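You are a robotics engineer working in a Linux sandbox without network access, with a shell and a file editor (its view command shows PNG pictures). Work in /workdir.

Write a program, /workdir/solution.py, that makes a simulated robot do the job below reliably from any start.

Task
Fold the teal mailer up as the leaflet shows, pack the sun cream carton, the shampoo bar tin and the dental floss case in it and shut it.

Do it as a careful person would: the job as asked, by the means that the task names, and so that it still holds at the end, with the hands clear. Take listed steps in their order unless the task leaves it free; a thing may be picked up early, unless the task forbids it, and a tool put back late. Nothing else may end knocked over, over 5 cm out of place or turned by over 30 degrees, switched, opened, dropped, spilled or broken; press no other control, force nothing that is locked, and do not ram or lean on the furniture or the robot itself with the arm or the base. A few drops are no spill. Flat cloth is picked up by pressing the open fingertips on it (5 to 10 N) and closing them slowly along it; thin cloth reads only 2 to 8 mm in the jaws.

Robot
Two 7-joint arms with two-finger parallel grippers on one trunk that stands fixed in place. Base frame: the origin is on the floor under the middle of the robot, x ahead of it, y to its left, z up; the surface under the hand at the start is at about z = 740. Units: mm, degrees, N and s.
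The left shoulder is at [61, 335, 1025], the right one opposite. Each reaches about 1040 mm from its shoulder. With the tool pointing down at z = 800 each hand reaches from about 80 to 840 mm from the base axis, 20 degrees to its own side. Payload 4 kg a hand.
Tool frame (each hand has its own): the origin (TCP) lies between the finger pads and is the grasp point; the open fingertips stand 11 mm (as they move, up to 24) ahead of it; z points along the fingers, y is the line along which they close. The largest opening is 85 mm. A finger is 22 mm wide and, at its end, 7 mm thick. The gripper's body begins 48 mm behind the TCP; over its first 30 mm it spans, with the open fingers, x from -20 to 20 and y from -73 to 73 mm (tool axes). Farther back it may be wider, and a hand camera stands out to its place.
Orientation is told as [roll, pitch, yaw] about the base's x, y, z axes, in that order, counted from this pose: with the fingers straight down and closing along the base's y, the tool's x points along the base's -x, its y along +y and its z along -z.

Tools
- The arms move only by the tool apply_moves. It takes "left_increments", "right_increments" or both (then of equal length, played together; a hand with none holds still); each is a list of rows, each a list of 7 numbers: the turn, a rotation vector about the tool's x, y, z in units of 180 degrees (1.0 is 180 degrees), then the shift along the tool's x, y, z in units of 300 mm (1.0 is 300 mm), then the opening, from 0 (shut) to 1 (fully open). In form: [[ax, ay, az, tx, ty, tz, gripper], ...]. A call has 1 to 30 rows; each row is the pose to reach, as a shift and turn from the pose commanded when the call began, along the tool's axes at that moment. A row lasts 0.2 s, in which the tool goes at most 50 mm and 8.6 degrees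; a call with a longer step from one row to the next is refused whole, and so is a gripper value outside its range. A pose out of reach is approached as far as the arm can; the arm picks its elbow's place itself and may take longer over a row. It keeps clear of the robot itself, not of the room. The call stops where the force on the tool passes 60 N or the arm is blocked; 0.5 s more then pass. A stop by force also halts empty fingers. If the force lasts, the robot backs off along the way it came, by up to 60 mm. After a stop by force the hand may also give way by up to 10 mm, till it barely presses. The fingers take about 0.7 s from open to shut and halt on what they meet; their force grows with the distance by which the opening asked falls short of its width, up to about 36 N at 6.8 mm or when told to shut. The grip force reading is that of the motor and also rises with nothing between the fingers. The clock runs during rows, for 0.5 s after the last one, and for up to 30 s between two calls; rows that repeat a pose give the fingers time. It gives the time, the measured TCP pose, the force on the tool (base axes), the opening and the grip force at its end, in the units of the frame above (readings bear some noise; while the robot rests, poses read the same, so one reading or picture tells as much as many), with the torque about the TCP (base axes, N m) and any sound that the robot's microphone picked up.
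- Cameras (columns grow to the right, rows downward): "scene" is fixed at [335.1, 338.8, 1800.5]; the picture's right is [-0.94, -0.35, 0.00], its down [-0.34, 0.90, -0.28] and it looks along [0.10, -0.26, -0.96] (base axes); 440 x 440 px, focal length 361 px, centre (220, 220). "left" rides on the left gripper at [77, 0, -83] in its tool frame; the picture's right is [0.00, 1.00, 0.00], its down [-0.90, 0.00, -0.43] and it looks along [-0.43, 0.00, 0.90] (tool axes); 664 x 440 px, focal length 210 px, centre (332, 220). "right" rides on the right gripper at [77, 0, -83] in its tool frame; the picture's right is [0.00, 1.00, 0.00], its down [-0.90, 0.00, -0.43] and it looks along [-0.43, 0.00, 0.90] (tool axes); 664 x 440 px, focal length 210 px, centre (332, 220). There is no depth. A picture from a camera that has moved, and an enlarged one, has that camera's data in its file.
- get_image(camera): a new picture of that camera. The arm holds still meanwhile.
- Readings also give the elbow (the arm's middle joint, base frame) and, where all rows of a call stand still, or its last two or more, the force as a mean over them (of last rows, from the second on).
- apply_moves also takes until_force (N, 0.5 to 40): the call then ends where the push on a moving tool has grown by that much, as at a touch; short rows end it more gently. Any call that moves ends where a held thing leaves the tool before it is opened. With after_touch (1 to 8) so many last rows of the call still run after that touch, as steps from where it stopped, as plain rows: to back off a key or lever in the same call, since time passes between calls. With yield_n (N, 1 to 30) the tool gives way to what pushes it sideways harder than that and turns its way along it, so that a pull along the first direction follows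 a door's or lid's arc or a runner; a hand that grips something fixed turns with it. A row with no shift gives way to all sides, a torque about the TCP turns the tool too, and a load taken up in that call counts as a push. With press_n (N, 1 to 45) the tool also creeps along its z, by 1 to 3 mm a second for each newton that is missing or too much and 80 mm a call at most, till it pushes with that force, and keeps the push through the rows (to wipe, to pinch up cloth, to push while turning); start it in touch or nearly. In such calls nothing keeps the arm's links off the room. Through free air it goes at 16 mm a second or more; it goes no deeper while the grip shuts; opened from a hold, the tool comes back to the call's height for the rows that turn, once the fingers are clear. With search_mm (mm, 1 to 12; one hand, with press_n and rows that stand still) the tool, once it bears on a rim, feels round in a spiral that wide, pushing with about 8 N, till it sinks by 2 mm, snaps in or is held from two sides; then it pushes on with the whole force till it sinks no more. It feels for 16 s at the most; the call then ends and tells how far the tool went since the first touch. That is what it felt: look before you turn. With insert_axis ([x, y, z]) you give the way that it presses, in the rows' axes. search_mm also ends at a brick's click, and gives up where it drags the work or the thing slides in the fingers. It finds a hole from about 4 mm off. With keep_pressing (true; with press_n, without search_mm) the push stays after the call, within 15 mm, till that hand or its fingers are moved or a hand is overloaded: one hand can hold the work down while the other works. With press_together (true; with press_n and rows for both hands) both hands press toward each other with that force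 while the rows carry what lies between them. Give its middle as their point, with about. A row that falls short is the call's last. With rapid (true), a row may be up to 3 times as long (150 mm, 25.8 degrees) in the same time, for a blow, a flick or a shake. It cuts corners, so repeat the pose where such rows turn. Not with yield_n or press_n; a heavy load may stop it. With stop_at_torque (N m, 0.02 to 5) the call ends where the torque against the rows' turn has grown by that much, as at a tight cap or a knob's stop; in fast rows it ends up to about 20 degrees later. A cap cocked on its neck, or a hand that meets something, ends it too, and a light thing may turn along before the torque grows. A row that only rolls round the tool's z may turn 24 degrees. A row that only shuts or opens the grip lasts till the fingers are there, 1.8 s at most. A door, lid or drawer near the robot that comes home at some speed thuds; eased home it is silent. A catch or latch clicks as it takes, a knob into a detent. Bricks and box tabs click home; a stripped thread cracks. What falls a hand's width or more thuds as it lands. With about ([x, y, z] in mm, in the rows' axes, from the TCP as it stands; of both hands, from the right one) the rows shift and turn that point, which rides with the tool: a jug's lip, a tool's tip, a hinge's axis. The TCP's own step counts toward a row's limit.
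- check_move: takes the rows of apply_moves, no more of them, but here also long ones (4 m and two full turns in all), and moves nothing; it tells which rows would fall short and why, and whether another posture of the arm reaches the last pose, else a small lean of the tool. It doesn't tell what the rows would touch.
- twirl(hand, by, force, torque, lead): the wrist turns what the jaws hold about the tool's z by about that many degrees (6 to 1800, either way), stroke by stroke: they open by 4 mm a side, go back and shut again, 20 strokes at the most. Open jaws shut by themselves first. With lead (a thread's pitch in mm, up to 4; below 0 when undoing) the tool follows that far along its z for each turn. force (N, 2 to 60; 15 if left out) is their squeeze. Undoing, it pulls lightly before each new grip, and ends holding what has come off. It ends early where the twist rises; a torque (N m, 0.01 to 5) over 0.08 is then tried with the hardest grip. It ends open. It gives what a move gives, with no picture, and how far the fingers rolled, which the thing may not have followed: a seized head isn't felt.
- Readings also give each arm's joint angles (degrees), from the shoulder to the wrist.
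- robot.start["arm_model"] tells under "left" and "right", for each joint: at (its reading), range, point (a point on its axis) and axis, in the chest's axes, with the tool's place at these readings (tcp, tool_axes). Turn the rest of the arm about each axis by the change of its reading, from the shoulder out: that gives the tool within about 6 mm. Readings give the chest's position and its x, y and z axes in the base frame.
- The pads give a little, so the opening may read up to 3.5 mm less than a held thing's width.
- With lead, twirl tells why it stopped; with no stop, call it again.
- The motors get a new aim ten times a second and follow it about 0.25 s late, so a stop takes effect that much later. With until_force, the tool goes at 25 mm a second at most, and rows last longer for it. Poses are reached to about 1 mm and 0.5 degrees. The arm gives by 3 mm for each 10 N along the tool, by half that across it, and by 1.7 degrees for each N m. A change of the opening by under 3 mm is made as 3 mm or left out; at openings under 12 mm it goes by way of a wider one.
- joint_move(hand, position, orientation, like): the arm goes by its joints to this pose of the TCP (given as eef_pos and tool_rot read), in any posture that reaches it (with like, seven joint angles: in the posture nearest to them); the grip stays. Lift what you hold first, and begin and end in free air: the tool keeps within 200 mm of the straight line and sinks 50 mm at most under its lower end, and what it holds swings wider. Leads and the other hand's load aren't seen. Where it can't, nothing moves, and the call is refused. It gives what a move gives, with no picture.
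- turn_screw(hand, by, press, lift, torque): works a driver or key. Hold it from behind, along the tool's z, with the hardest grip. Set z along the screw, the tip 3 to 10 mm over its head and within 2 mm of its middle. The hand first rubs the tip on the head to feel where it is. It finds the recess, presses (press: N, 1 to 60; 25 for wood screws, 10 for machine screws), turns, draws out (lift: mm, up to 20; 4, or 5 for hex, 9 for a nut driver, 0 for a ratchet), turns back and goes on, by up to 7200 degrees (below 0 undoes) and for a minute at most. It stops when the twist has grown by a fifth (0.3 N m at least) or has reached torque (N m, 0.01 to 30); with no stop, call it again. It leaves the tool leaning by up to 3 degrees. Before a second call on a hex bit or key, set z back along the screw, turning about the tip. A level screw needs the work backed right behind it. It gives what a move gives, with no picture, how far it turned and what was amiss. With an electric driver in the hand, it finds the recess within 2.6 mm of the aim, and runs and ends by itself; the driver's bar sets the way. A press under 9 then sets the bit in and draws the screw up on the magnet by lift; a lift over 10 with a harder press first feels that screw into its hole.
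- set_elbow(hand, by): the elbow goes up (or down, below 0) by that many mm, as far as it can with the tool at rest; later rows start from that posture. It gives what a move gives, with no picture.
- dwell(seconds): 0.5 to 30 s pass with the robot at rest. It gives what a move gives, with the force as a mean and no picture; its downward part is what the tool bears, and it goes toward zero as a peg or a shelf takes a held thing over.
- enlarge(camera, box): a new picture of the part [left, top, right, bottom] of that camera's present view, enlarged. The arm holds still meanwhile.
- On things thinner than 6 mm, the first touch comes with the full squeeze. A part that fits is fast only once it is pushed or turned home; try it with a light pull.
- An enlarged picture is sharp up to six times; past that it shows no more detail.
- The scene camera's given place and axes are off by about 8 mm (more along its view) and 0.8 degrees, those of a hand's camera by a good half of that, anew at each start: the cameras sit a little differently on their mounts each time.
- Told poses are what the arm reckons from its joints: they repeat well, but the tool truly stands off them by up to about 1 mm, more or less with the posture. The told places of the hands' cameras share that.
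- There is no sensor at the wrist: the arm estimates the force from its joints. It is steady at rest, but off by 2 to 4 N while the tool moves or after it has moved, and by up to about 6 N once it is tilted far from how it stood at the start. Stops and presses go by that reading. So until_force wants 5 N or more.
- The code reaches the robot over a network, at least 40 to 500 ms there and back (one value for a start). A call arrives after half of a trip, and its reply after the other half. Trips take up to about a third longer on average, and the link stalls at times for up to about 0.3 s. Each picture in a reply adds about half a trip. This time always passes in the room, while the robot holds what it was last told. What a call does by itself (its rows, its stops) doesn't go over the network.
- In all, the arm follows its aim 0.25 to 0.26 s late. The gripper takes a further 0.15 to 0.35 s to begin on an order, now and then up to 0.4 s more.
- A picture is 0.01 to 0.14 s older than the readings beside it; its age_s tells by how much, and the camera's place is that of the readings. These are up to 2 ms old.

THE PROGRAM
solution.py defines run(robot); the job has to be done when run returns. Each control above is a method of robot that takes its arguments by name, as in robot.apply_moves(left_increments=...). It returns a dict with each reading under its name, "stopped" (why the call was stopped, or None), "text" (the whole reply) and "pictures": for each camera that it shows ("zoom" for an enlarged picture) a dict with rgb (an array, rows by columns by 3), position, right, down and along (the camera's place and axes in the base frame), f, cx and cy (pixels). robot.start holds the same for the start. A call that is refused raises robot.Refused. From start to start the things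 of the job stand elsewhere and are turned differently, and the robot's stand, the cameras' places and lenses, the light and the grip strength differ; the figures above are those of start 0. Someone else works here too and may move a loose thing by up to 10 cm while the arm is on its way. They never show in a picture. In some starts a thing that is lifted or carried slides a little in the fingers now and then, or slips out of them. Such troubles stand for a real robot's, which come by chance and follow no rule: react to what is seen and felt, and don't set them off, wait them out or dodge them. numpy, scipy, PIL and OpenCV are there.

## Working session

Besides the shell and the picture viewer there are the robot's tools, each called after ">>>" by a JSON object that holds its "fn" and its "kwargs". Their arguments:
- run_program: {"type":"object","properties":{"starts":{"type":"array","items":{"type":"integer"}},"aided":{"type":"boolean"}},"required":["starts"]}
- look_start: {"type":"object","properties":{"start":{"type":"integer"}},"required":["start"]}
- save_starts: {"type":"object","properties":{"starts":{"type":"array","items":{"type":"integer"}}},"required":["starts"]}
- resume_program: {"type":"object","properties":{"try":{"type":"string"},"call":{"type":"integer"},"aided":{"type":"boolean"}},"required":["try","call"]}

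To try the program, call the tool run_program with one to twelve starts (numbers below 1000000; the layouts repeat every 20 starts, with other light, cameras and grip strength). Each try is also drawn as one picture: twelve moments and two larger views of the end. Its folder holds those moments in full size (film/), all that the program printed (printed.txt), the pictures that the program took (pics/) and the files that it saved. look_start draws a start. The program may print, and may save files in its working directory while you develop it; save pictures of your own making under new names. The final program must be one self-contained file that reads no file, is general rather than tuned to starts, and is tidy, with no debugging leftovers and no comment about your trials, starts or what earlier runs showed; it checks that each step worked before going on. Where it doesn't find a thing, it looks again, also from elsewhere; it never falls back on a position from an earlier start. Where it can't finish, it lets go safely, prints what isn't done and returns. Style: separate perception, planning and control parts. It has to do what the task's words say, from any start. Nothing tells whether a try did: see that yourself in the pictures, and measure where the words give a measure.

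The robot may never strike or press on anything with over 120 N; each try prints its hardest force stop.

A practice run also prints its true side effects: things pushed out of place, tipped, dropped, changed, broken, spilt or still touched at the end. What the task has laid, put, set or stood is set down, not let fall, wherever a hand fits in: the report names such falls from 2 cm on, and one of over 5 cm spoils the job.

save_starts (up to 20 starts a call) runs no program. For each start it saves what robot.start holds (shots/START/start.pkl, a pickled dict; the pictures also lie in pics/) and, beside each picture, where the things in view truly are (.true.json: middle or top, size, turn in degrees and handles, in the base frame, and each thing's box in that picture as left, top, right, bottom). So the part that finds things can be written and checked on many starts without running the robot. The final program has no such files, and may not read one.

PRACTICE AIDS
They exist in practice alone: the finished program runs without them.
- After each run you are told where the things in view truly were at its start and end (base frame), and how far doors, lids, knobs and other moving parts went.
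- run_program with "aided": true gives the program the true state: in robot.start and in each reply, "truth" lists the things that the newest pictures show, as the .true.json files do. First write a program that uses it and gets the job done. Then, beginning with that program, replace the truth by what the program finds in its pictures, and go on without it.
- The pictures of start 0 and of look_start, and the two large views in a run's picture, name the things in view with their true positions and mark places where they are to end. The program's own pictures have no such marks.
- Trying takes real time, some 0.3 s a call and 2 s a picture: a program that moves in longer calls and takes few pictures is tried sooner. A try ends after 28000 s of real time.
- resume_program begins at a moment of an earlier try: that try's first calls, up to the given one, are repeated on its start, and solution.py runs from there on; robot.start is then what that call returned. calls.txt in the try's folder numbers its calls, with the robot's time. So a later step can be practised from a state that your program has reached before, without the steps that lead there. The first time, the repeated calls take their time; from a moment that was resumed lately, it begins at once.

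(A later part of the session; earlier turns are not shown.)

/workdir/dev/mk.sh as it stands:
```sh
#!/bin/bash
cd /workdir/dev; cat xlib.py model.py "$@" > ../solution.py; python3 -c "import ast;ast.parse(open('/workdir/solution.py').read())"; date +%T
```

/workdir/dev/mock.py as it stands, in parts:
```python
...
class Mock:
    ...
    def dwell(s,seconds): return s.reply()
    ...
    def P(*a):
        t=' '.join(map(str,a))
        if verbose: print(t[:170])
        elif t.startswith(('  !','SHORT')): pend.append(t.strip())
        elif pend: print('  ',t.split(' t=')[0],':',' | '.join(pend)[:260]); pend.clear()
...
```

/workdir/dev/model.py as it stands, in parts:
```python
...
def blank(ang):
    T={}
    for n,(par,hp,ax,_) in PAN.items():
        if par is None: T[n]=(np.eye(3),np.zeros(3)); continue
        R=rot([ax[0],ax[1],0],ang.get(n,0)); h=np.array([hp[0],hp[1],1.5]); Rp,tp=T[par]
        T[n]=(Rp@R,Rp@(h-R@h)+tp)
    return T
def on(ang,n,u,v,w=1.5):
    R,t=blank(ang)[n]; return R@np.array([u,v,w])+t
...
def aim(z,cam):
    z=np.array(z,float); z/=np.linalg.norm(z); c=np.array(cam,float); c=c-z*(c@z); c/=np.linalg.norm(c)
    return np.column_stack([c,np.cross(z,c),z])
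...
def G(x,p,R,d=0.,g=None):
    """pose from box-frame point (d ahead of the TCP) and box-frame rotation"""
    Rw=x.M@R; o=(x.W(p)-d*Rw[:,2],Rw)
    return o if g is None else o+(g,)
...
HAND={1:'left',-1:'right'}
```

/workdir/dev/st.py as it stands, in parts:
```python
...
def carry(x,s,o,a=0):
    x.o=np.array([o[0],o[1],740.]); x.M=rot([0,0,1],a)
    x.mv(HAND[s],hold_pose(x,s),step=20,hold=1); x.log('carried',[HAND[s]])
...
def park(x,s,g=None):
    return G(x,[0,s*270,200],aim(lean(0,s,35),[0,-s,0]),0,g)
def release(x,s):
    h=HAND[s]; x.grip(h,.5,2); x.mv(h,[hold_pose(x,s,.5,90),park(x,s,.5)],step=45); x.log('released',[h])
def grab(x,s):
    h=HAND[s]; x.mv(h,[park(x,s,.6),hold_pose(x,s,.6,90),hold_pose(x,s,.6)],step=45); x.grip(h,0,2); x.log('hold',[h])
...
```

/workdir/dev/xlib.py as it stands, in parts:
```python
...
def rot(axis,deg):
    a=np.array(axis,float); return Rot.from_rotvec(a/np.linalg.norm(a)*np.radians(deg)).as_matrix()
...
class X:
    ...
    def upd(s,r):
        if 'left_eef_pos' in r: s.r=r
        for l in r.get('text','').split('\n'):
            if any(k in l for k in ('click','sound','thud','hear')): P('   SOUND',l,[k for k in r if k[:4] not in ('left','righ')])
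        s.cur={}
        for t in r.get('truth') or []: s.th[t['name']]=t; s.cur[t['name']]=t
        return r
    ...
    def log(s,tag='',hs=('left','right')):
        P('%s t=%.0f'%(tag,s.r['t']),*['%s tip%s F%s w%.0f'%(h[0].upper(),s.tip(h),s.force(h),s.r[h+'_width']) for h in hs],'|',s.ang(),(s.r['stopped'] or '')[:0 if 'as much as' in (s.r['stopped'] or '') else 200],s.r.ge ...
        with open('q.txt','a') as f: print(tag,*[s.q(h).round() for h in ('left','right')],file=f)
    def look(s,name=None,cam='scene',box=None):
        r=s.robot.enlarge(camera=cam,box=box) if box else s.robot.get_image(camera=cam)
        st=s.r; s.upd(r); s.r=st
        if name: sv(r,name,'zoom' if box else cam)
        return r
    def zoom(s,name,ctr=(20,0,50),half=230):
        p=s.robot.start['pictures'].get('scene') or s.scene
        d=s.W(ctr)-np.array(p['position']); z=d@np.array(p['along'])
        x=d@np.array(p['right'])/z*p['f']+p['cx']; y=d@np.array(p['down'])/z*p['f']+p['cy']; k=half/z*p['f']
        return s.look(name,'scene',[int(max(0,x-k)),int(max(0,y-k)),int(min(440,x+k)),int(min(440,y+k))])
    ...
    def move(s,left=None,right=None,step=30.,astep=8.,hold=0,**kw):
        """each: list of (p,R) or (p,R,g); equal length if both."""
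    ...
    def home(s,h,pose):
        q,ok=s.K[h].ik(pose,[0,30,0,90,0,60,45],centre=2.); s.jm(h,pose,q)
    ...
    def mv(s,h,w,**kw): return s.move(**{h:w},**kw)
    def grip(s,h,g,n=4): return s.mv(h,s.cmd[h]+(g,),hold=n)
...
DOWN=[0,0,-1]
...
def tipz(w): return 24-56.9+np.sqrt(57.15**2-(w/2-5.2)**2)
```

View /tmp/m.png

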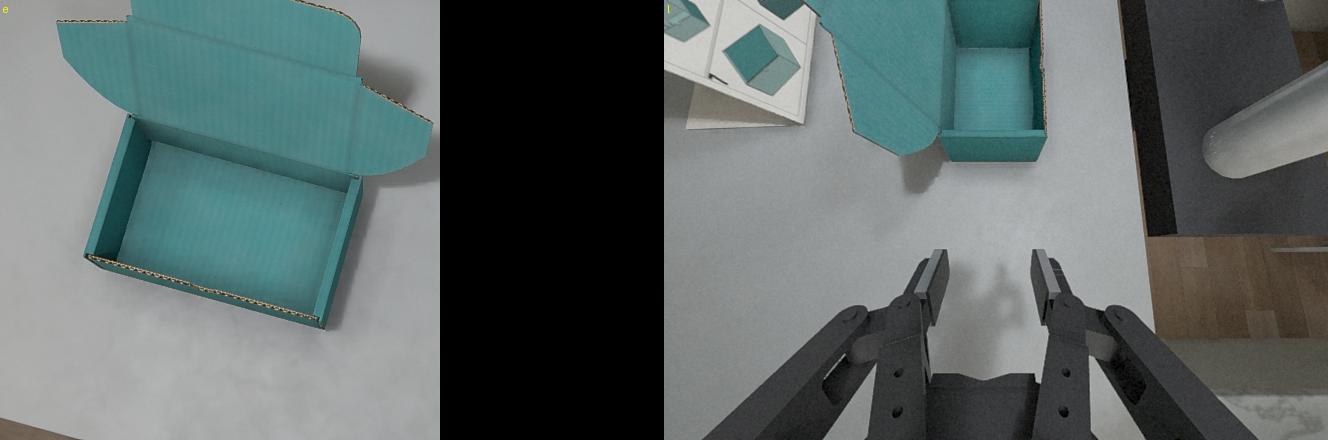

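```bash
cd /workdir/dev; python3 - <<'E'
import json,glob
d={}
for f in glob.glob('/workdir/shots/3/pics/*.true.json'):
    for t in json.load(open(f))['things']: d[t['name']]=t
for n in d:
    if 'moves' not in d[n]: print(d[n])
E
cat > st2.py <<'E'
def PP(x,ang,n,p,R,d=0.,g=None):
    Rp,t=blank(ang)[n]; return G(x,Rp@np.array(p,float)+t,Rp@R,d,g)
ITEMS=[('shampoo bar tin',53,19,(-23,27)),('dental floss case',50,17,(31,27)),('sun cream carton',36,21,(4,-38))]
def pack(x):
    h='right'; Rb=aim(DOWN,[-1,0,0])
    for n,wd,ht_,(u,v) in ITEMS:
        t=x.th[n]; c=np.array(t['centre'],float); P(t)
        yaw={'shampoo bar tin':0,'dental floss case':t['yaw']+90,'sun cream carton':t['yaw']}[n]
        yaw=(yaw+30)%180-30; R=rot([0,0,1],yaw)@Rb; g=(wd+24)/85
        z=746+7+tipz(wd)
        x.mv(h,[(np.array([c[0],c[1],930]),R,g),(np.array([c[0],c[1],z]),R,g)],step=45); x.grip(h,0,2); x.log('gripped',[h])
        x.mv(h,[(np.array([c[0],c[1],880]),R),G(x,[u,v,125],Rb,24),G(x,[u,v,30],Rb,tipz(wd))],step=40)
        x.mv(h,G(x,[u,v,10],Rb,tipz(wd)),step=8,hold=1); x.log('down',[h]); x.grip(h,(wd+9)/85,2); x.log('open',[h])
        x.mv(h,G(x,[u,v,125],Rb,24),step=40); x.log('up',[h])
def tuck(x,s,top=112,L=-22,el=35):
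    h=HAND[s]; e=np.radians(el); z=np.array([-np.sin(e),-s*np.cos(e),0]); R=aim(z,[1,0,0]); p=np.array([268.6+45,s*74,1.5])
    at=lambda T,g,out=0:PP(x,{'B':89,'Lid':L,'T':T},'T',p-z*out,R,0,g)
    x.mv(h,[at(0,.7,90),at(0,.7)],step=45); x.grip(h,0,2); x.log('tuck',[h])
    x.mv(h,[at(T,0) for T in np.linspace(0,top,15)[1:]],hold=2); x.log('top')
    x.mv(h,[at(T,0) for T in np.linspace(top,60,7)[1:]]); x.grip(h,.35,1); x.mv(h,at(60,.35,90)); x.log('let go',[h])
def wing(x,s,phi=150,L=-18,r=62):
    h=HAND[s]; e=np.radians(15); R=aim([-np.sin(e),-s*np.cos(e),0],[1,0,0])
    def at(a,b,g): return PP(x,{'B':89,'Lid':L},'Lid',[138.7+r,s*(97.3+b),1.5+a-g/2],R,tipz(g),g/85)
    x.mv(h,[at(-40,120,85),at(-40,52,85)],step=45)
    for p in [(-10,52,85),(22,48,85),(42,32,85),(50,4,85)]: x.mv(h,at(*p),step=15); x.log('wing',[h])
    x.mv(h,[at(44,-21,85),at(35,-38,70)],step=15); x.log('wing swept',[h])
    g=45*np.tan(np.radians(180-phi))+3
    x.mv(h,[at(g-1.5,-45,g)],step=5,hold=3); x.log('wing squeezed',[h])
    x.mv(h,[at(48,-43,55),at(48,7,57),at(48,85,85)],step=15); x.log('wing done',[h])
def shut(x):
    e=np.radians(18); RA=aim([0,-np.cos(e),np.sin(e)],[0,0,-1])
    def A(L,r=55,off=0): return PP(x,{'B':89,'Lid':L},'Lid',np.array([138.7+r,0,-off])+11*RA[:,0],RA,24,0)
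    zb=np.array([.3,.85,-.42]); RB=aim(zb,[1,0,0])*[-1,-1,1]
    RB=aim(zb,[-1,0,0])
    def Bp(u,w): return G(x,np.array([u,0,w])+11*RB[:,0],RB,24,0)
    def onT(L,T,r=52): p=on({'B':89,'Lid':L,'T':T},'T',268.6+r,0,0); return Bp(p[0],p[2])
    a=A(-25,80,15); x.move(left=[(a[0]+x.M@[0,170,30],a[1],0),a],right=[Bp(-110,100),Bp(-72,62)],step=45); x.mv('right',Bp(-68,62))
    for L,r in ((-10,75),(5,70),(20,65),(35,60),(50,55)): x.mv('left',A(L,r),step=12); x.log('lid')
    x.zoom('b',(0,0,80),200)
    x.mv('right',[Bp(-125,70),Bp(-130,135),onT(50,50)],step=30); x.log('B up')
    for T in (70,90,110): x.mv('right',onT(50,T),step=10); x.log('T')
    x.move(left=A(56),right=Bp(-56,88),step=6); x.log('56'); x.zoom('c',(0,0,80),200)
    x.mv('left',A(62),step=3); x.log('62'); x.mv('left',A(70),step=3); x.log('70')
    x.mv('right',[Bp(-100,90),Bp(-110,130)]); x.log('B away')
    x.mv('left',[A(80,60),A(88,65)],step=6); x.log('88'); x.mv('left',[A(90,65,-6)],step=3,hold=3); x.log('pressed')
    x.upd(x.robot.dwell(seconds=5))
    x.mv('left',[A(90,65,80)],step=20); x.log('off')
E
cat > e16.py <<'E'
def run(robot):
    x=X(robot)
    if getattr(robot,'mock',None) is True:
        x.o=np.array([439,238,740.]); x.M=np.eye(3); x.home('left',park(x,1)); x.home('right',park(x,-1))
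    else:
        x.scene=x.look()['pictures']['scene']; x.o=np.array([439,238,740.]); x.M=np.eye(3)
    pack(x); x.mv('right',park(x,-1,.6),step=45); x.zoom('a',(0,0,50),200); x.look()
    grab(x,1); tuck(x,-1); wing(x,-1); x.mv('right',park(x,-1,.6),step=45); release(x,1); grab(x,-1); wing(x,1); release(x,-1)
    x.look(); shut(x); x.move(left=park(x,1),right=park(x,-1),step=45)
    x.look(); x.log(); x.zoom('e',(0,0,50),200); x.look('l','left'); x.look(); x.upd(x.robot.dwell(seconds=20)); x.log('later')
E
./mk.sh st.py st2.py e16.py; rm q.txt; OMP_NUM_THREADS=1 python3 mock.py 3; cat q.txt
```

```text
{'name': 'teal mailer', 'centre': [399.0, 183.0, 741.0], 'size': [216.0, 133.0, 3.0], 'yaw': -119.0, 'tilt': 0, 'foot_top_z': [740.0, 743.0], 'box': [230, 23, 379, 174]}
{'name': 'sun cream carton', 'centre': [351.0, -182.0, 756.0], 'size': [105.0, 36.0, 21.0], 'yaw': -88.0, 'tilt': 0, 'foot_top_z': [746.0, 767.0], 'box': [15, 55, 110, 89]}
{'name': 'teal mailer inside', 'top': [402.0, 181.0, 743.0], 'size': [172.0, 106.0], 'yaw': -119.0}
{'name': 'shampoo bar tin', 'centre': [431.0, -170.0, 755.0], 'size': [53.0, 53.0, 19.0], 'yaw': -99.0, 'tilt': 0, 'foot_top_z': [746.0, 765.0], 'box': [75, 112, 119, 146]}
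{'name': 'dental floss case', 'centre': [516.0, -191.0, 754.0], 'size': [44.0, 50.0, 17.0], 'yaw': -85.0, 'tilt': 0, 'foot_top_z': [746.0, 763.0], 'box': [88, 163, 129, 192]}
{'name': 'toiletry board', 'centre': [436.0, -183.0, 745.0], 'size': [140.0, 260.0, 10.0], 'yaw': -91.0, 'tilt': 0, 'foot_top_z': [740.0, 750.0], 'box': [6, 36, 164, 202]}
06:12:37
start 3
   down : !slack right -1 row 14 [ 60.  75.  85.   7. -83. 103. 128.]
   up : !slack right -1 row 2 [  59.   76.  108.    6. -107.  105.  127.]
   gripped : !slack right 1 row 3 [ 64.  45.  27.  70. -20.  70. 174.]
   wing : !slack left 0 row 5 [-43.  94. -55.  18.  -8. 117.  95.]
   lid : !slack left -1 row 6 [-49.  94. -67.  33.  -2. 116.  39.]
gripped [-55.  39. -20.  85. -15.  81. 132.] [  3.  41. -29. 114.  35.  34. 124.]
down [-55.  39. -20.  85. -15.  81. 132.] [ 51.  72. -32.  37.  31.  75. 110.]
open [-55.  39. -20.  85. -15.  81. 132.] [ 51.  72. -32.  37.  31.  75. 110.]
up [-55.  39. -20.  85. -15.  81. 132.] [ 53.  67. -33.  26.  30.  90. 113.]
gripped [-55.  39. -20.  85. -15.  81. 132.] [ -6.  50. -38.  99.  41.  46. 134.]
down [-55.  39. -20.  85. -15.  81. 132.] [ 65.  84.  88.  21. -86.  95. 136.]
open [-55.  39. -20.  85. -15.  81. 132.] [ 65.  84.  87.  21. -85.  95. 136.]
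up [-55.  39. -20.  85. -15.  81. 132.] [  59.   76.  108.    6. -107.  105.  127.]
gripped [-55.  39. -20.  85. -15.  81. 132.] [-19.  84. -96. 127.  82.  91. 164.]
down [-55.  39. -20.  85. -15.  81. 132.] [ 34.  77. -69.  53.  67.  82.  97.]
open [-55.  39. -20.  85. -15.  81. 132.] [ 34.  77. -69.  53.  67.  81.  98.]
up [-55.  39. -20.  85. -15.  81. 132.] [ 36.  69. -71.  45.  62.  92. 102.]
hold [-33.  35. -27. 129. -17.  24. 116.] [-28.  53. -81. 108.  39.  40.  28.]
tuck [-33.  35. -27. 129. -17.  24. 116.] [ -1.  77. -83.  57.  26.  58.  37.]
top [-33.  35. -27. 129. -17.  24. 116.] [ 40.  57.  -2. 121.  14. -87.  90.]
let go [-33.  35. -27. 129. -17.  24. 116.] [ -1.  32. -39. 116.  57. -23.  23.]
wing [-33.  35. -27. 129. -17.  24. 116.] [ -6.  72. -33.  80. 118. -52. -60.]
wing [-33.  35. -27. 129. -17.  24. 116.] [ -7.  69. -35.  88. 114. -49. -56.]
wing [-33.  35. -27. 129. -17.  24. 116.] [ -7.  68. -37.  91. 111. -46. -53.]
wing [-33.  35. -27. 129. -17.  24. 116.] [ -4.  69. -38.  91. 109. -43. -52.]
wing swept [-33.  35. -27. 129. -17.  24. 116.] [  0.  70. -38.  86. 108. -42. -54.]
wing squeezed [-33.  35. -27. 129. -17.  24. 116.] [  0.  69. -38.  89. 106. -41. -52.]
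wing done [-33.  35. -27. 129. -17.  24. 116.] [-11.  66. -33.  95. 112. -51. -51.]
released [-58.  40. -26.  84. -12.  80. 129.] [  6.  25. -15. 109. 138. -42. -79.]
hold [-58.  40. -26.  84. -12.  80. 129.] [  55.   46.    5.   93.  144.  -29. -112.]
wing [-51.  87. -55.  51.  -8.  95.  97.] [  55.   46.    5.   93.  144.  -29. -112.]
wing [-56.  84. -56.  60.  -8.  91.  97.] [  55.   46.    5.   93.  144.  -29. -112.]
wing [-58.  82. -56.  68.  -8.  86.  98.] [  55.   46.    5.   93.  144.  -29. -112.]
wing [-58.  81. -57.  74.  -9.  81.  98.] [  55.   46.    5.   93.  144.  -29. -112.]
wing swept [-56.  81. -57.  77. -10.  76.  97.] [  55.   46.    5.   93.  144.  -29. -112.]
wing squeezed [-58.  80. -57.  80. -10.  75.  97.] [  55.   46.    5.   93.  144.  -29. -112.]
wing done [-60.  83. -55.  60.  -7.  95.  98.] [  55.   46.    5.   93.  144.  -29. -112.]
released [-60.  83. -55.  60.  -7.  95.  98.] [ 22.  24.   7. 110. 128. -49. -70.]
lid [-45. 100. -75.  60.  -1.  93.   8.] [ 67.  58.  16. 124.  18. -69.  85.]
lid [-49.  98. -77.  66.   4.  89.  19.] [ 67.  58.  16. 124.  18. -69.  85.]
lid [-52.  98. -79.  73.   9.  84.  31.] [ 67.  58.  16. 124.  18. -69.  85.]
lid [-56.  97. -81.  79.  14.  79.  41.] [ 67.  58.  16. 124.  18. -69.  85.]
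lid [-59.  98. -83.  86.  19.  73.  52.] [ 67.  58.  16. 124.  18. -69.  85.]
B up [-59.  98. -83.  86.  19.  73.  52.] [ 68.  42.  15. 127.  20. -57.  84.]
T [-59.  98. -83.  86.  19.  73.  52.] [ 67.  45.  15. 127.  20. -60.  84.]
T [-59.  98. -83.  86.  19.  73.  52.] [ 66.  48.  15. 126.  21. -61.  84.]
T [-59.  98. -83.  86.  19.  73.  52.] [ 64.  49.  15. 124.  23. -62.  83.]
56 [-61.  98. -82.  89.  20.  71.  57.] [ 64.  53.  15. 124.  21. -65.  85.]
62 [-63.  98. -82.  91.  22.  68.  62.] [ 64.  53.  15. 124.  21. -65.  85.]
70 [-65.  98. -83.  95.  24.  65.  68.] [ 64.  53.  15. 124.  21. -65.  85.]
B away [-65.  98. -83.  95.  24.  65.  68.] [ 71.  45.  14. 130.  14. -62.  87.]
88 [-71. 101. -83. 103.  31.  58.  81.] [ 71.  45.  14. 130.  14. -62.  87.]
pressed [-71. 101. -80. 104.  30.  56.  85.] [ 71.  45.  14. 130.  14. -62.  87.]
off [-71.  92. -86. 106.  22.  56.  80.] [ 71.  45.  14. 130.  14. -62.  87.]
 [-79.  67. -86.  84.  32.  87.  88.] [ 13.  24.  -6. 110. 134. -45. -75.]
later [-79.  67. -86.  84.  32.  87.  88.] [ 13.  24.  -6. 110. 134. -45. -75.]
```

```bash
cd /workdir/dev; cat > e16.py <<'E'
def run(robot):
    x=X(robot)
    if getattr(robot,'mock',None) is True:
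        x.o=np.array([439,238,740.]); x.M=np.eye(3); x.home('left',park(x,1)); x.home('right',park(x,-1))
    else:
        x.scene=x.look()['pictures']['scene']; x.o=np.array([439,238,740.]); x.M=np.eye(3)
    grab(x,-1); carry(x,-1,(405,110),0); release(x,-1); x.look()
    pack(x); x.mv('right',park(x,-1,.6),step=45); x.zoom('a',(0,0,50),200); x.look()
    grab(x,1); tuck(x,-1); wing(x,-1); x.mv('right',park(x,-1,.6),step=45); release(x,1); grab(x,-1); wing(x,1); release(x,-1)
    x.look(); shut(x); x.move(left=park(x,1),right=park(x,-1),step=45)
    x.look(); x.log(); x.zoom('e',(0,0,50),200); x.look('l','left'); x.look(); x.upd(x.robot.dwell(seconds=20)); x.log('later')
E
sed -i "s/yaw=(yaw+30)%180-30; R=rot/yaw=(yaw+20)%180-20; R=rot/; s/'dental floss case':t\['yaw'\]+90,'sun cream carton':t\['yaw'\]/'dental floss case':t['yaw'],'sun cream carton':t['yaw']/" st2.py
./mk.sh st.py st2.py e16.py; rm q.txt; OMP_NUM_THREADS=1 python3 mock.py 3; cat q.txt
```

```text
06:13:09
start 3
   gripped : !slack right -1 row 10 [ -15.   81. -116.   93.   77.  117.  175.] | SHORT right 138 [ -33.6  105.9 -109.6  102.8   94.8  117.   175. ] | !table right -25 row 0/3 | !slack right -1 row 0 [ -35.  107. -110.  103.   95.  117.  175.] | SHORT right 14 [ -35.5  107
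   down : !table right -7 row 0/21 | !slack right -1 row 0 [ -21.  100. -112.  107.   93.  117.  175.] | SHORT right 221 [ 36.4  71.5 -86.5  95.1  81.2  85.5  83.4]
   gripped : !slack right 4 row 11 [ -22.   67. -111.  116.   60.   97.  171.]
   lid : !slack right -1 row 6 [-25.  60. -83. 144. -49. -37. 159.] | !slack right 1 row 0 [  4.  84. -53. 144.   8. -72. 168.]
   B up : !slack right -1 row 0 [  5.  90. -59. 144.   4. -74. 175.] | SHORT right 15 [ -2.   71.4 -74.6 143.6 -18.7 -59.8 175. ]
   T : !slack right -1 row 0 [ -1.  74. -73. 144. -15. -62. 175.] | SHORT right 17 [ -0.4  77.4 -71.1 143.6 -10.7 -64.4 175. ]
   T : !slack right -1 row 0 [ -1.  78. -70. 144.  -9. -64. 175.] | SHORT right 9 [ -1.5  79.7 -67.8 143.6  -6.2 -64.4 175. ]
   T : !slack right -1 row 0 [ -2.  80. -67. 144.  -5. -65. 175.]
   56 : !slack right -1 row 0 [ -0.  84. -64. 144.   0. -69. 175.] | SHORT right 12 [  1.1  88.4 -59.5 143.6   5.9 -72.6 175. ]
   B away : !slack right -1 row 0 [ -4.  97. -77. 144. -11. -70. 175.] | SHORT right 55 [ -2.5  69.  -87.5 143.6 -49.3 -64.8 175. ]
    : !slack right -1 row 0 [ -6.  65. -87. 144. -48. -54. 175.] | SHORT right 55 [-60.3  56.1 -88.1 136.4  42.9  18.6  51.7]
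hold [-55.  39. -20.  85. -15.  81. 132.] [ 45.  46. -11.  92. -13.  25.  49.]
carried [-55.  39. -20.  85. -15.  81. 132.] [ 30.  38. -21. 116. -14.  12.  59.]
released [-55.  39. -20.  85. -15.  81. 132.] [-34.  24. -42. 118. -28.  44. 105.]
gripped [-55.  39. -20.  85. -15.  81. 132.] [ -0.  43. -35. 113.  41.  36. 119.]
down [-55.  39. -20.  85. -15.  81. 132.] [ 37.  58. -37.  78.  38.  56.  98.]
open [-55.  39. -20.  85. -15.  81. 132.] [ 37.  58. -37.  78.  38.  56.  98.]
up [-55.  39. -20.  85. -15.  81. 132.] [ 35.  49. -42.  72.  32.  70. 103.]
gripped [-55.  39. -20.  85. -15.  81. 132.] [ -35.  107. -110.  103.   95.  117.  175.]
down [-55.  39. -20.  85. -15.  81. 132.] [ 24.  76. -73.  69.  71.  80.  90.]
open [-55.  39. -20.  85. -15.  81. 132.] [ 24.  76. -73.  69.  71.  79.  91.]
up [-55.  39. -20.  85. -15.  81. 132.] [ 25.  67. -77.  63.  63.  89.  95.]
gripped [-55.  39. -20.  85. -15.  81. 132.] [-20.  82. -94. 127.  81.  88. 164.]
down [-55.  39. -20.  85. -15.  81. 132.] [ 16.  70. -69.  86.  68.  72.  85.]
open [-55.  39. -20.  85. -15.  81. 132.] [ 17.  70. -69.  86.  67.  72.  85.]
up [-55.  39. -20.  85. -15.  81. 132.] [ 16.  61. -75.  80.  58.  82.  90.]
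hold [-13.  35. -32. 136. -23.  10.  99.] [-52.  53. -88. 117.  33.  44.  43.]
tuck [-13.  35. -32. 136. -23.  10.  99.] [-20.  73. -82.  77.  19.  55.  42.]
top [-13.  35. -32. 136. -23.  10.  99.] [  8.  64. -22. 138.  35. -94. 116.]
let go [-13.  35. -32. 136. -23.  10.  99.] [-42.  43. -74. 128.  56. -10.  41.]
wing [-13.  35. -32. 136. -23.  10.  99.] [-38. 104. -89.  90.  33.  45.  57.]
wing [-13.  35. -32. 136. -23.  10.  99.] [-41. 102. -87.  97.  33.  40.  55.]
wing [-13.  35. -32. 136. -23.  10.  99.] [-40. 100. -86. 101.  33.  35.  53.]
wing [-13.  35. -32. 136. -23.  10.  99.] [-37.  99. -84. 103.  33.  30.  52.]
wing swept [-13.  35. -32. 136. -23.  10.  99.] [-32.  98. -84. 100.  32.  27.  52.]
wing squeezed [-13.  35. -32. 136. -23.  10.  99.] [-32.  97. -83. 103.  31.  25.  52.]
wing done [-13.  35. -32. 136. -23.  10.  99.] [-47.  99. -84. 102.  27.  40.  60.]
released [-55.  29. -30. 106. -19.  66. 127.] [-52.  52. -88. 117.  31.  44.  45.]
hold [-55.  29. -30. 106. -19.  66. 127.] [ 17.  44. -40. 116.  46.  16.   3.]
wing [-43.  73. -34.  79. -33.  77. 115.] [ 17.  44. -40. 116.  46.  16.   3.]
wing [-46.  70. -35.  86. -33.  74. 117.] [ 17.  44. -40. 116.  46.  16.   3.]
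wing [-47.  68. -36.  91. -33.  71. 118.] [ 17.  44. -40. 116.  46.  16.   3.]
wing [-46.  68. -38.  95. -35.  66. 119.] [ 17.  44. -40. 116.  46.  16.   3.]
wing swept [-43.  68. -40.  97. -37.  62. 119.] [ 17.  44. -40. 116.  46.  16.   3.]
wing squeezed [-44.  68. -41.  99. -36.  60. 119.] [ 17.  44. -40. 116.  46.  16.   3.]
wing done [-52.  70. -38.  87. -28.  76. 115.] [ 17.  44. -40. 116.  46.  16.   3.]
released [-52.  70. -38.  87. -28.  76. 115.] [-52.  52. -87. 117.  31.  44.  46.]
lid [-28.  80. -34.  78. -43.  85.  40.] [  4.  84. -53. 144.   8. -72. 168.]
lid [-31.  77. -37.  84. -39.  79.  54.] [  4.  84. -53. 144.   8. -72. 168.]
lid [-33.  74. -39.  90. -36.  72.  67.] [  4.  84. -53. 144.   8. -72. 168.]
lid [-37.  73. -42.  96. -33.  64.  81.] [  4.  84. -53. 144.   8. -72. 168.]
lid [-40.  72. -46. 102. -31.  55.  94.] [  4.  84. -53. 144.   8. -72. 168.]
B up [-40.  72. -46. 102. -31.  55.  94.] [ -2.  71. -75. 144. -19. -60. 175.]
T [-40.  72. -46. 102. -31.  55.  94.] [ -0.  77. -71. 144. -11. -64. 175.]
T [-40.  72. -46. 102. -31.  55.  94.] [ -1.  80. -68. 144.  -6. -64. 175.]
T [-40.  72. -46. 102. -31.  55.  94.] [ -3.  81. -66. 144.  -3. -65. 175.]
56 [-42.  73. -47. 105. -30.  51. 100.] [  1.  88. -59. 144.   6. -73. 175.]
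62 [-44.  73. -49. 107. -29.  47. 105.] [  1.  88. -59. 144.   6. -73. 175.]
70 [-46.  75. -52. 111. -27.  41. 112.] [  1.  88. -59. 144.   6. -73. 175.]
B away [-46.  75. -52. 111. -27.  41. 112.] [ -2.  69. -87. 144. -49. -65. 175.]
88 [-53.  80. -57. 119. -20.  28. 126.] [ -2.  69. -87. 144. -49. -65. 175.]
pressed [-54.  83. -57. 119. -17.  26. 126.] [ -2.  69. -87. 144. -49. -65. 175.]
off [-56.  72. -65. 121. -21.  29. 118.] [ -2.  69. -87. 144. -49. -65. 175.]
 [-70.  38. -57. 106.  -2.  63. 108.] [-60.  56. -88. 136.  43.  19.  52.]
later [-70.  38. -57. 106.  -2.  63. 108.] [-60.  56. -88. 136.  43.  19.  52.]
```

```bash
cd /workdir/dev; python3 - <<'E'
s=open('st2.py').read()
s=s.replace("yaw=(yaw+20)%180-20; R=rot","yaw=(yaw+140)%180-140; R=rot")
s=s.replace("""    zb=np.array([.3,.85,-.42]); RB=aim(zb,[1,0,0])*[-1,-1,1]
    RB=aim(zb,[-1,0,0])
    def Bp(u,w): return G(x,np.array([u,0,w])+11*RB[:,0],RB,24,0)""","""    sw,el=np.radians([32,22]); RB=aim([np.sin(sw)*np.cos(el),np.cos(sw)*np.cos(el),-np.sin(el)],[np.cos(sw),-np.sin(sw),0])
    def Bp(u,w): return G(x,np.array([u-1.4,-20,w+6.5])-11*RB[:,0],RB,24,0)""")
s=s.replace("np.array([138.7+r,0,-off])","np.array([138.7+r,-20,-off])").replace("Bp(-72,62)","Bp(-72,58)").replace("Bp(-68,62)","Bp(-68,58)")
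open('st2.py','w').write(s)
E
sed -i 's/(405,110)/(465,120)/' e16.py
./mk.sh st.py st2.py e16.py; rm q.txt; OMP_NUM_THREADS=1 python3 mock.py 3; cat q.txt
```

```text
06:13:49
start 3
   lid : !slack left 2 row 14 [-31.  91. -32.  38. -44. 115.   7.] | !slack right -1 row 11 [-18.  96. -84. 145. -21. -62.  33.] | !slack right 4 row 0 [ -4. 114. -78. 141.   0. -85.  15.]
   B up : !slack right -1 row 1 [  8. 126. -88. 145.   4. -99.  26.] | SHORT right 7 [  3.1  88.6 -85.2 144.7 -19.3 -88.1  -3.5]
   T : !slack right -1 row 0 [  3.  93. -86. 145. -17. -89.   1.] | SHORT right 23 [ -0.4 103.9 -92.6 144.7 -17.8 -92.4  12.9]
   T : !slack right -1 row 0 [  2. 100. -86. 145. -12. -90.   6.] | SHORT right 23 [  2.8 101.7 -85.3 144.7  -9.4 -90.2   7.4]
   T : !slack right -1 row 0 [  1. 102. -85. 145. -10. -90.   8.] | SHORT right 6 [ -3.2 100.7 -82.7 142.7 -10.2 -84.1   6.9]
   56 : !slack right 3 row 0 [ -3. 101. -81. 142.  -9. -84.   6.]
   B away : !slack right -1 row 1 [  3. 104. -77. 144.  -5. -92.   3.] | SHORT right 64 [  1.8 103.2 -93.1 144.1 -22.6 -97.9   9.8]
    : !slack right -1 row 0 [ -8. 100. -93. 144. -28. -81.  22.] | SHORT right 47 [-45.3  42.4 -71.2 114.3   1.4  36.5  80.3]
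hold [-55.  39. -20.  85. -15.  81. 132.] [ 45.  46. -11.  92. -13.  25.  49.]
carried [-55.  39. -20.  85. -15.  81. 132.] [ 27.  42. -19. 106. -13.  20.  62.]
released [-55.  39. -20.  85. -15.  81. 132.] [-25.  30. -36. 107. -25.  47. 101.]
gripped [-55.  39. -20.  85. -15.  81. 132.] [  1.  43. -33. 113.  39.  35. 120.]
down [-55.  39. -20.  85. -15.  81. 132.] [ 35.  62. -36.  67.  36.  62. 107.]
open [-55.  39. -20.  85. -15.  81. 132.] [ 35.  62. -36.  67.  36.  62. 107.]
up [-55.  39. -20.  85. -15.  81. 132.] [ 35.  54. -39.  60.  32.  75. 110.]
gripped [-55.  39. -20.  85. -15.  81. 132.] [  5.  45. -18.  99.  20.  39.  61.]
down [-55.  39. -20.  85. -15.  81. 132.] [ 34.  66. -37.  56.  37.  68. 114.]
open [-55.  39. -20.  85. -15.  81. 132.] [ 34.  67. -37.  56.  37.  68. 114.]
up [-55.  39. -20.  85. -15.  81. 132.] [ 34.  59. -40.  48.  34.  81. 117.]
gripped [-55.  39. -20.  85. -15.  81. 132.] [ 14.  33. -16. 128.  25.  21.  40.]
down [-55.  39. -20.  85. -15.  81. 132.] [ 25.  61. -42.  75.  42.  60. 107.]
open [-55.  39. -20.  85. -15.  81. 132.] [ 25.  61. -42.  75.  42.  60. 107.]
up [-55.  39. -20.  85. -15.  81. 132.] [ 24.  52. -46.  69.  37.  73. 111.]
hold [-12.  36. -27. 125. -19.  18.  98.] [-37.  37. -56. 107.  -7.  43.  84.]
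tuck [-12.  36. -27. 125. -19.  18.  98.] [ -8.  63. -51.  61. -16.  64.  66.]
top [-12.  36. -27. 125. -19.  18.  98.] [-13.  74. -48. 127.  35. -67. 132.]
let go [-12.  36. -27. 125. -19.  18.  98.] [-39.  52. -76. 118.   8.   1.  94.]
wing [-12.  36. -27. 125. -19.  18.  98.] [-30.  89. -69.  76.  -5.  48.  85.]
wing [-12.  36. -27. 125. -19.  18.  98.] [-32.  88. -69.  84.  -6.  43.  85.]
wing [-12.  36. -27. 125. -19.  18.  98.] [-32.  87. -70.  88.  -6.  39.  85.]
wing [-12.  36. -27. 125. -19.  18.  98.] [-30.  87. -70.  90.  -7.  35.  85.]
wing swept [-12.  36. -27. 125. -19.  18.  98.] [-25.  87. -70.  87.  -8.  33.  84.]
wing squeezed [-12.  36. -27. 125. -19.  18.  98.] [-26.  86. -70.  90.  -9.  31.  85.]
wing done [-12.  36. -27. 125. -19.  18.  98.] [-38.  86. -68.  89.  -7.  44.  87.]
released [-48.  35. -27.  95. -18.  69. 122.] [-40.  41. -63. 107.   3.  43.  75.]
hold [-48.  35. -27.  95. -18.  69. 122.] [ 20.  45. -31. 106.  14.  20.  37.]
wing [-38.  77. -33.  63. -33.  85. 108.] [ 20.  45. -31. 106.  14.  20.  37.]
wing [-41.  74. -34.  71. -33.  81. 111.] [ 20.  45. -31. 106.  14.  20.  37.]
wing [-42.  71. -35.  78. -33.  77. 112.] [ 20.  45. -31. 106.  14.  20.  37.]
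wing [-41.  70. -37.  82. -35.  73. 113.] [ 20.  45. -31. 106.  14.  20.  37.]
wing swept [-38.  71. -38.  83. -36.  69. 113.] [ 20.  45. -31. 106.  14.  20.  37.]
wing squeezed [-39.  70. -39.  86. -36.  68. 113.] [ 20.  45. -31. 106.  14.  20.  37.]
wing done [-46.  73. -37.  73. -29.  83. 110.] [ 20.  45. -31. 106.  14.  20.  37.]
released [-46.  73. -37.  73. -29.  83. 110.] [-40.  41. -63. 107.   3.  43.  75.]
lid [-25.  85. -39.  63. -41.  88.  30.] [ -4. 114. -78. 141.   0. -85.  15.]
lid [-27.  81. -41.  69. -37.  83.  45.] [ -4. 114. -78. 141.   0. -85.  15.]
lid [-30.  79. -43.  76. -33.  76.  59.] [ -4. 114. -78. 141.   0. -85.  15.]
lid [-33.  77. -46.  83. -30.  68.  72.] [ -4. 114. -78. 141.   0. -85.  15.]
lid [-36.  76. -49.  90. -27.  59.  86.] [ -4. 114. -78. 141.   0. -85.  15.]
B up [-36.  76. -49.  90. -27.  59.  86.] [  3.  89. -85. 145. -19. -88.  -4.]
T [-36.  76. -49.  90. -27.  59.  86.] [ -0. 104. -93. 145. -18. -92.  13.]
T [-36.  76. -49.  90. -27.  59.  86.] [  3. 102. -85. 145.  -9. -90.   7.]
T [-36.  76. -49.  90. -27.  59.  86.] [ -3. 101. -83. 143. -10. -84.   7.]
56 [-38.  76. -50.  93. -26.  55.  91.] [ -3. 101. -77. 141.  -5. -83.   4.]
62 [-40.  76. -52.  96. -25.  51.  97.] [ -3. 101. -77. 141.  -5. -83.   4.]
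70 [-42.  77. -54.  99. -23.  46. 104.] [ -3. 101. -77. 141.  -5. -83.   4.]
B away [-42.  77. -54.  99. -23.  46. 104.] [  2. 103. -93. 144. -23. -98.  10.]
88 [-48.  81. -59. 108. -17.  33. 119.] [  2. 103. -93. 144. -23. -98.  10.]
pressed [-48.  83. -59. 109. -15.  31. 120.] [  2. 103. -93. 144. -23. -98.  10.]
off [-50.  73. -66. 111. -18.  34. 113.] [  2. 103. -93. 144. -23. -98.  10.]
 [-63.  44. -55.  95.   1.  66. 104.] [-45.  42. -71. 114.   1.  37.  80.]
later [-63.  44. -55.  95.   1.  66. 104.] [-45.  42. -71. 114.   1.  37.  80.]
```

```bash
cd /workdir/dev; python3 - <<'E'
s=open('st2.py').read()
s=s.replace("""sw,el=np.radians([32,22]); RB=aim([np.sin(sw)*np.cos(el),np.cos(sw)*np.cos(el),-np.sin(el)],[np.cos(sw),-np.sin(sw),0])
    def Bp(u,w): return G(x,np.array([u-1.4,-20,w+6.5])-11*RB[:,0],RB,24,0)""","""sw,el=np.radians([48,15]); RB=aim([np.sin(sw)*np.cos(el),np.cos(sw)*np.cos(el),-np.sin(el)],[0,0,1])
    def Bp(u,w): return G(x,np.array([u,-20,w])+11*RB[:,0]*0-7*RB[:,1]*np.sign(RB[0,1]),RB,24,0)""")
s=s.replace("Bp(-72,58)","Bp(-76,55)").replace("Bp(-68,58)","Bp(-70,55)")
open('st2.py','w').write(s)
E
sed -i 's/(465,120)/(450,120)/; s/wing(x,1); release/wing(x,1); x.mv("left",park(x,1,.6),step=45); carry(x,-1,(450,180),30); release/' e16.py
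./mk.sh st.py st2.py e16.py; rm q.txt; OMP_NUM_THREADS=1 python3 mock.py 3; tail -22 q.txt
```

```text
06:14:24
start 3
   lid : !slack right 4 row 16 [-13.  98. -64. 141.  13. -59.  88.]
   B up : !slack right -1 row 4 [-15. 111. -84. 145.  -8. -62. 114.]
   B away : !slack right 3 row 3 [-14. 102. -76. 142.   0. -59. 100.]
wing squeezed [-41.  69. -39.  89. -36.  66. 114.] [ 21.  44. -30. 108.  14.  18.  36.]
wing done [-48.  72. -37.  76. -28.  82. 112.] [ 21.  44. -30. 108.  14.  18.  36.]
carried [-55.  36. -37.  98. -13.  67. 118.] [ 15.  57. -45.  86.  22.  43.  63.]
released [-55.  36. -37.  98. -13.  67. 118.] [ -9.  62. -57.  56.  12.  81.  90.]
lid [-45.  75. -29.  98. -60.  72.  59.] [-13. 101. -61. 131.  20. -50.  85.]
lid [-47.  72. -31. 103. -59.  66.  73.] [-13. 101. -61. 131.  20. -50.  85.]
lid [-49.  69. -34. 109. -59.  59.  88.] [-13. 101. -61. 131.  20. -50.  85.]
lid [-51.  68. -37. 114. -61.  50. 105.] [-13. 101. -61. 131.  20. -50.  85.]
lid [-54.  69. -41. 120. -64.  40. 123.] [-13. 101. -61. 131.  20. -50.  85.]
B up [-54.  69. -41. 120. -64.  40. 123.] [-14. 104. -86. 138. -12. -56. 111.]
T [-54.  69. -41. 120. -64.  40. 123.] [-15. 106. -83. 137.  -9. -54. 110.]
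T [-54.  69. -41. 120. -64.  40. 123.] [-15. 106. -81. 134.  -6. -51. 109.]
T [-54.  69. -41. 120. -64.  40. 123.] [-15. 106. -79. 131.  -4. -48. 108.]
56 [-56.  70. -44. 122. -66.  35. 132.] [-16. 107. -75. 131.   2. -47. 105.]
62 [-59.  73. -48. 124. -68.  29. 140.] [-16. 107. -75. 131.   2. -47. 105.]
70 [-63.  78. -55. 127. -72.  18. 154.] [-16. 107. -75. 131.   2. -47. 105.]
B away [-63.  78. -55. 127. -72.  18. 154.] [-14. 102. -76. 142.   0. -59. 100.]
88 [-72. 104. -74. 135. -55. -17. 162.] [-14. 102. -76. 142.   0. -59. 100.]
pressed [-71. 102. -70. 136. -40. -14. 150.] [-14. 102. -76. 142.   0. -59. 100.]
off [-70.  87. -80. 138. -44. -13. 136.] [-14. 102. -76. 142.   0. -59. 100.]
 [-98.  20. -53. 127. -22.  53. 121.] [ -4.  57. -40.  56.  -2.  80.  98.]
later [-98.  20. -53. 127. -22.  53. 121.] [ -4.  57. -40.  56.  -2.  80.  98.]
```

```bash
cd /workdir/dev; sed -i 's/(450,180),30/(480,190),28/' e16.py; ./mk.sh st.py st2.py e16.py; OMP_NUM_THREADS=1 python3 mock.py 3; tail -1 ../runs/029_start3/calls.txt
```

```text
06:14:35
start 3
   B up : !slack right 3 row 4 [ -9.  90. -67. 142.   9. -63.  81.]
130 258.3 s get_image
```

>>> {"fn": "resume_program", "kwargs": {"try": "029_start3", "call": 130, "aided": true}}

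```text
start 3: the program ran to its end; ended at 445 s after 89 calls; force stops 0; side effects: none; picture: runs/030_start3/film.png
truly, at the start (base frame, mm): teal mailer middle [399.0, 183.0, 741.0], turned -119.0 degrees; sun cream carton middle [351.0, -182.0, 756.0], turned -88.0 degrees; teal mailer inside top [402.0, 181.0, 743.0], turned -119.0 degrees; shampoo bar tin middle [431.0, -170.0, 755.0], turned -99.0 degrees; dental floss case middle [516.0, -191.0, 754.0], turned -85.0 degrees; toiletry board middle [436.0, -183.0, 745.0], turned -91.0 degrees; teal mailer left back ear middle [553.0, 252.0, 741.0], turned to 0.0 degrees (shut 90.0, open 0.0); teal mailer left outer wall middle [469.0, 310.0, 741.0], turned to 0.0 degrees (shut 90.0, open 0.0); teal mailer back wall middle [489.0, 133.0, 741.0], turned to -0.0 degrees (shut 90.0, open 0.0); teal mailer left wall top middle [489.0, 344.0, 741.0], turned to 0.0 degrees (shut 90.0, open 0.0); teal mailer left lid wing middle [639.0, 192.0, 741.0], turned to 0.0 degrees (shut 90.0, open 0.0); teal mailer left inner wall middle [508.0, 379.0, 741.0], turned to 0.0 degrees (shut 90.0, open 0.0); teal mailer lid middle [578.0, 84.0, 741.0], turned to 0.0 degrees (shut 90.0, open 0.0); teal mailer left front ear middle [375.0, 350.0, 741.0], turned to -0.0 degrees (shut 90.0, open 0.0); teal mailer right lid wing middle [518.0, -26.0, 741.0], turned to 0.0 degrees (shut 90.0, open 0.0); teal mailer front wall middle [309.0, 233.0, 741.0], turned to 0.0 degrees (shut 90.0, open 0.0)
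truly, at the end (base frame, mm): teal mailer middle [404.0, 137.0, 741.0], turned -39.0 degrees; sun cream carton middle [438.0, 114.0, 753.0], turned 50.0 degrees; shampoo bar tin middle [371.0, 142.0, 752.0], turned -50.0 degrees; teal mailer right lid wing middle [503.0, 85.0, 870.0], turned to 63.0 degrees (shut 90.0, open 0.0); teal mailer right wall top middle [486.0, 71.0, 814.0], turned to 91.2 degrees (shut 90.0, open 0.0); teal mailer left lid wing middle [338.0, 216.0, 869.0], turned to 81.2 degrees (shut 90.0, open 0.0); teal mailer right outer wall middle [489.0, 69.0, 778.0], turned to 89.6 degrees (shut 90.0, open 0.0); teal mailer right inner wall middle [483.0, 73.0, 778.0], turned to 88.2 degrees (shut 90.0, open 0.0); teal mailer left wall top middle [323.0, 204.0, 814.0], turned to 92.1 degrees (shut 90.0, open 0.0); teal mailer tuck flap middle [401.0, 133.0, 948.0], turned to 55.7 degrees (shut 90.0, open 0.0); teal mailer lid middle [433.0, 173.0, 876.0], turned to 16.4 degrees (shut 90.0, open 0.0); teal mailer left outer wall middle [320.0, 206.0, 778.0], turned to 89.6 degrees (shut 90.0, open 0.0); teal mailer left inner wall middle [326.0, 201.0, 778.0], turned to 87.3 degrees (shut 90.0, open 0.0); mailer leaflet middle [852.0, 77.0, 873.0], turned -88.0 degrees; toiletry board middle [436.0, -183.0, 745.0], turned -91.0 degrees; teal mailer back wall middle [446.0, 188.0, 778.0], turned to 91.0 degrees (shut 90.0, open 0.0)
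truly, parts that move: teal mailer left back ear turns from 90 (shut) to 0 (open) degrees: 0 at the start, 0 to 90 on the way, 89.6 at the end; teal mailer left outer wall turns from 90 (shut) to 0 (open) degrees: 0 at the start, -0.1 to 90.3 on the way, 89.6 at the end; teal mailer back wall turns from 90 (shut) to 0 (open) degrees: -0 at the start, -0 to 91.1 on the way, 91 at the end; teal mailer left wall top turns from 90 (shut) to 0 (open) degrees: 0 at the start, 0 to 99.4 on the way, 92.1 at the end; teal mailer left lid wing turns from 90 (shut) to 0 (open) degrees: 0 at the start, 0 to 150.6 on the way, 81.2 at the end; teal mailer left inner wall turns from 90 (shut) to 0 (open) degrees: 0 at the start, 0 to 108.3 on the way, 87.3 at the end; teal mailer lid turns from 90 (shut) to 0 (open) degrees: 0 at the start, -23.7 to 40.7 on the way, 16.4 at the end; teal mailer left front ear turns from 90 (shut) to 0 (open) degrees: -0 at the start, -0 to 90 on the way, 89.6 at the end
```

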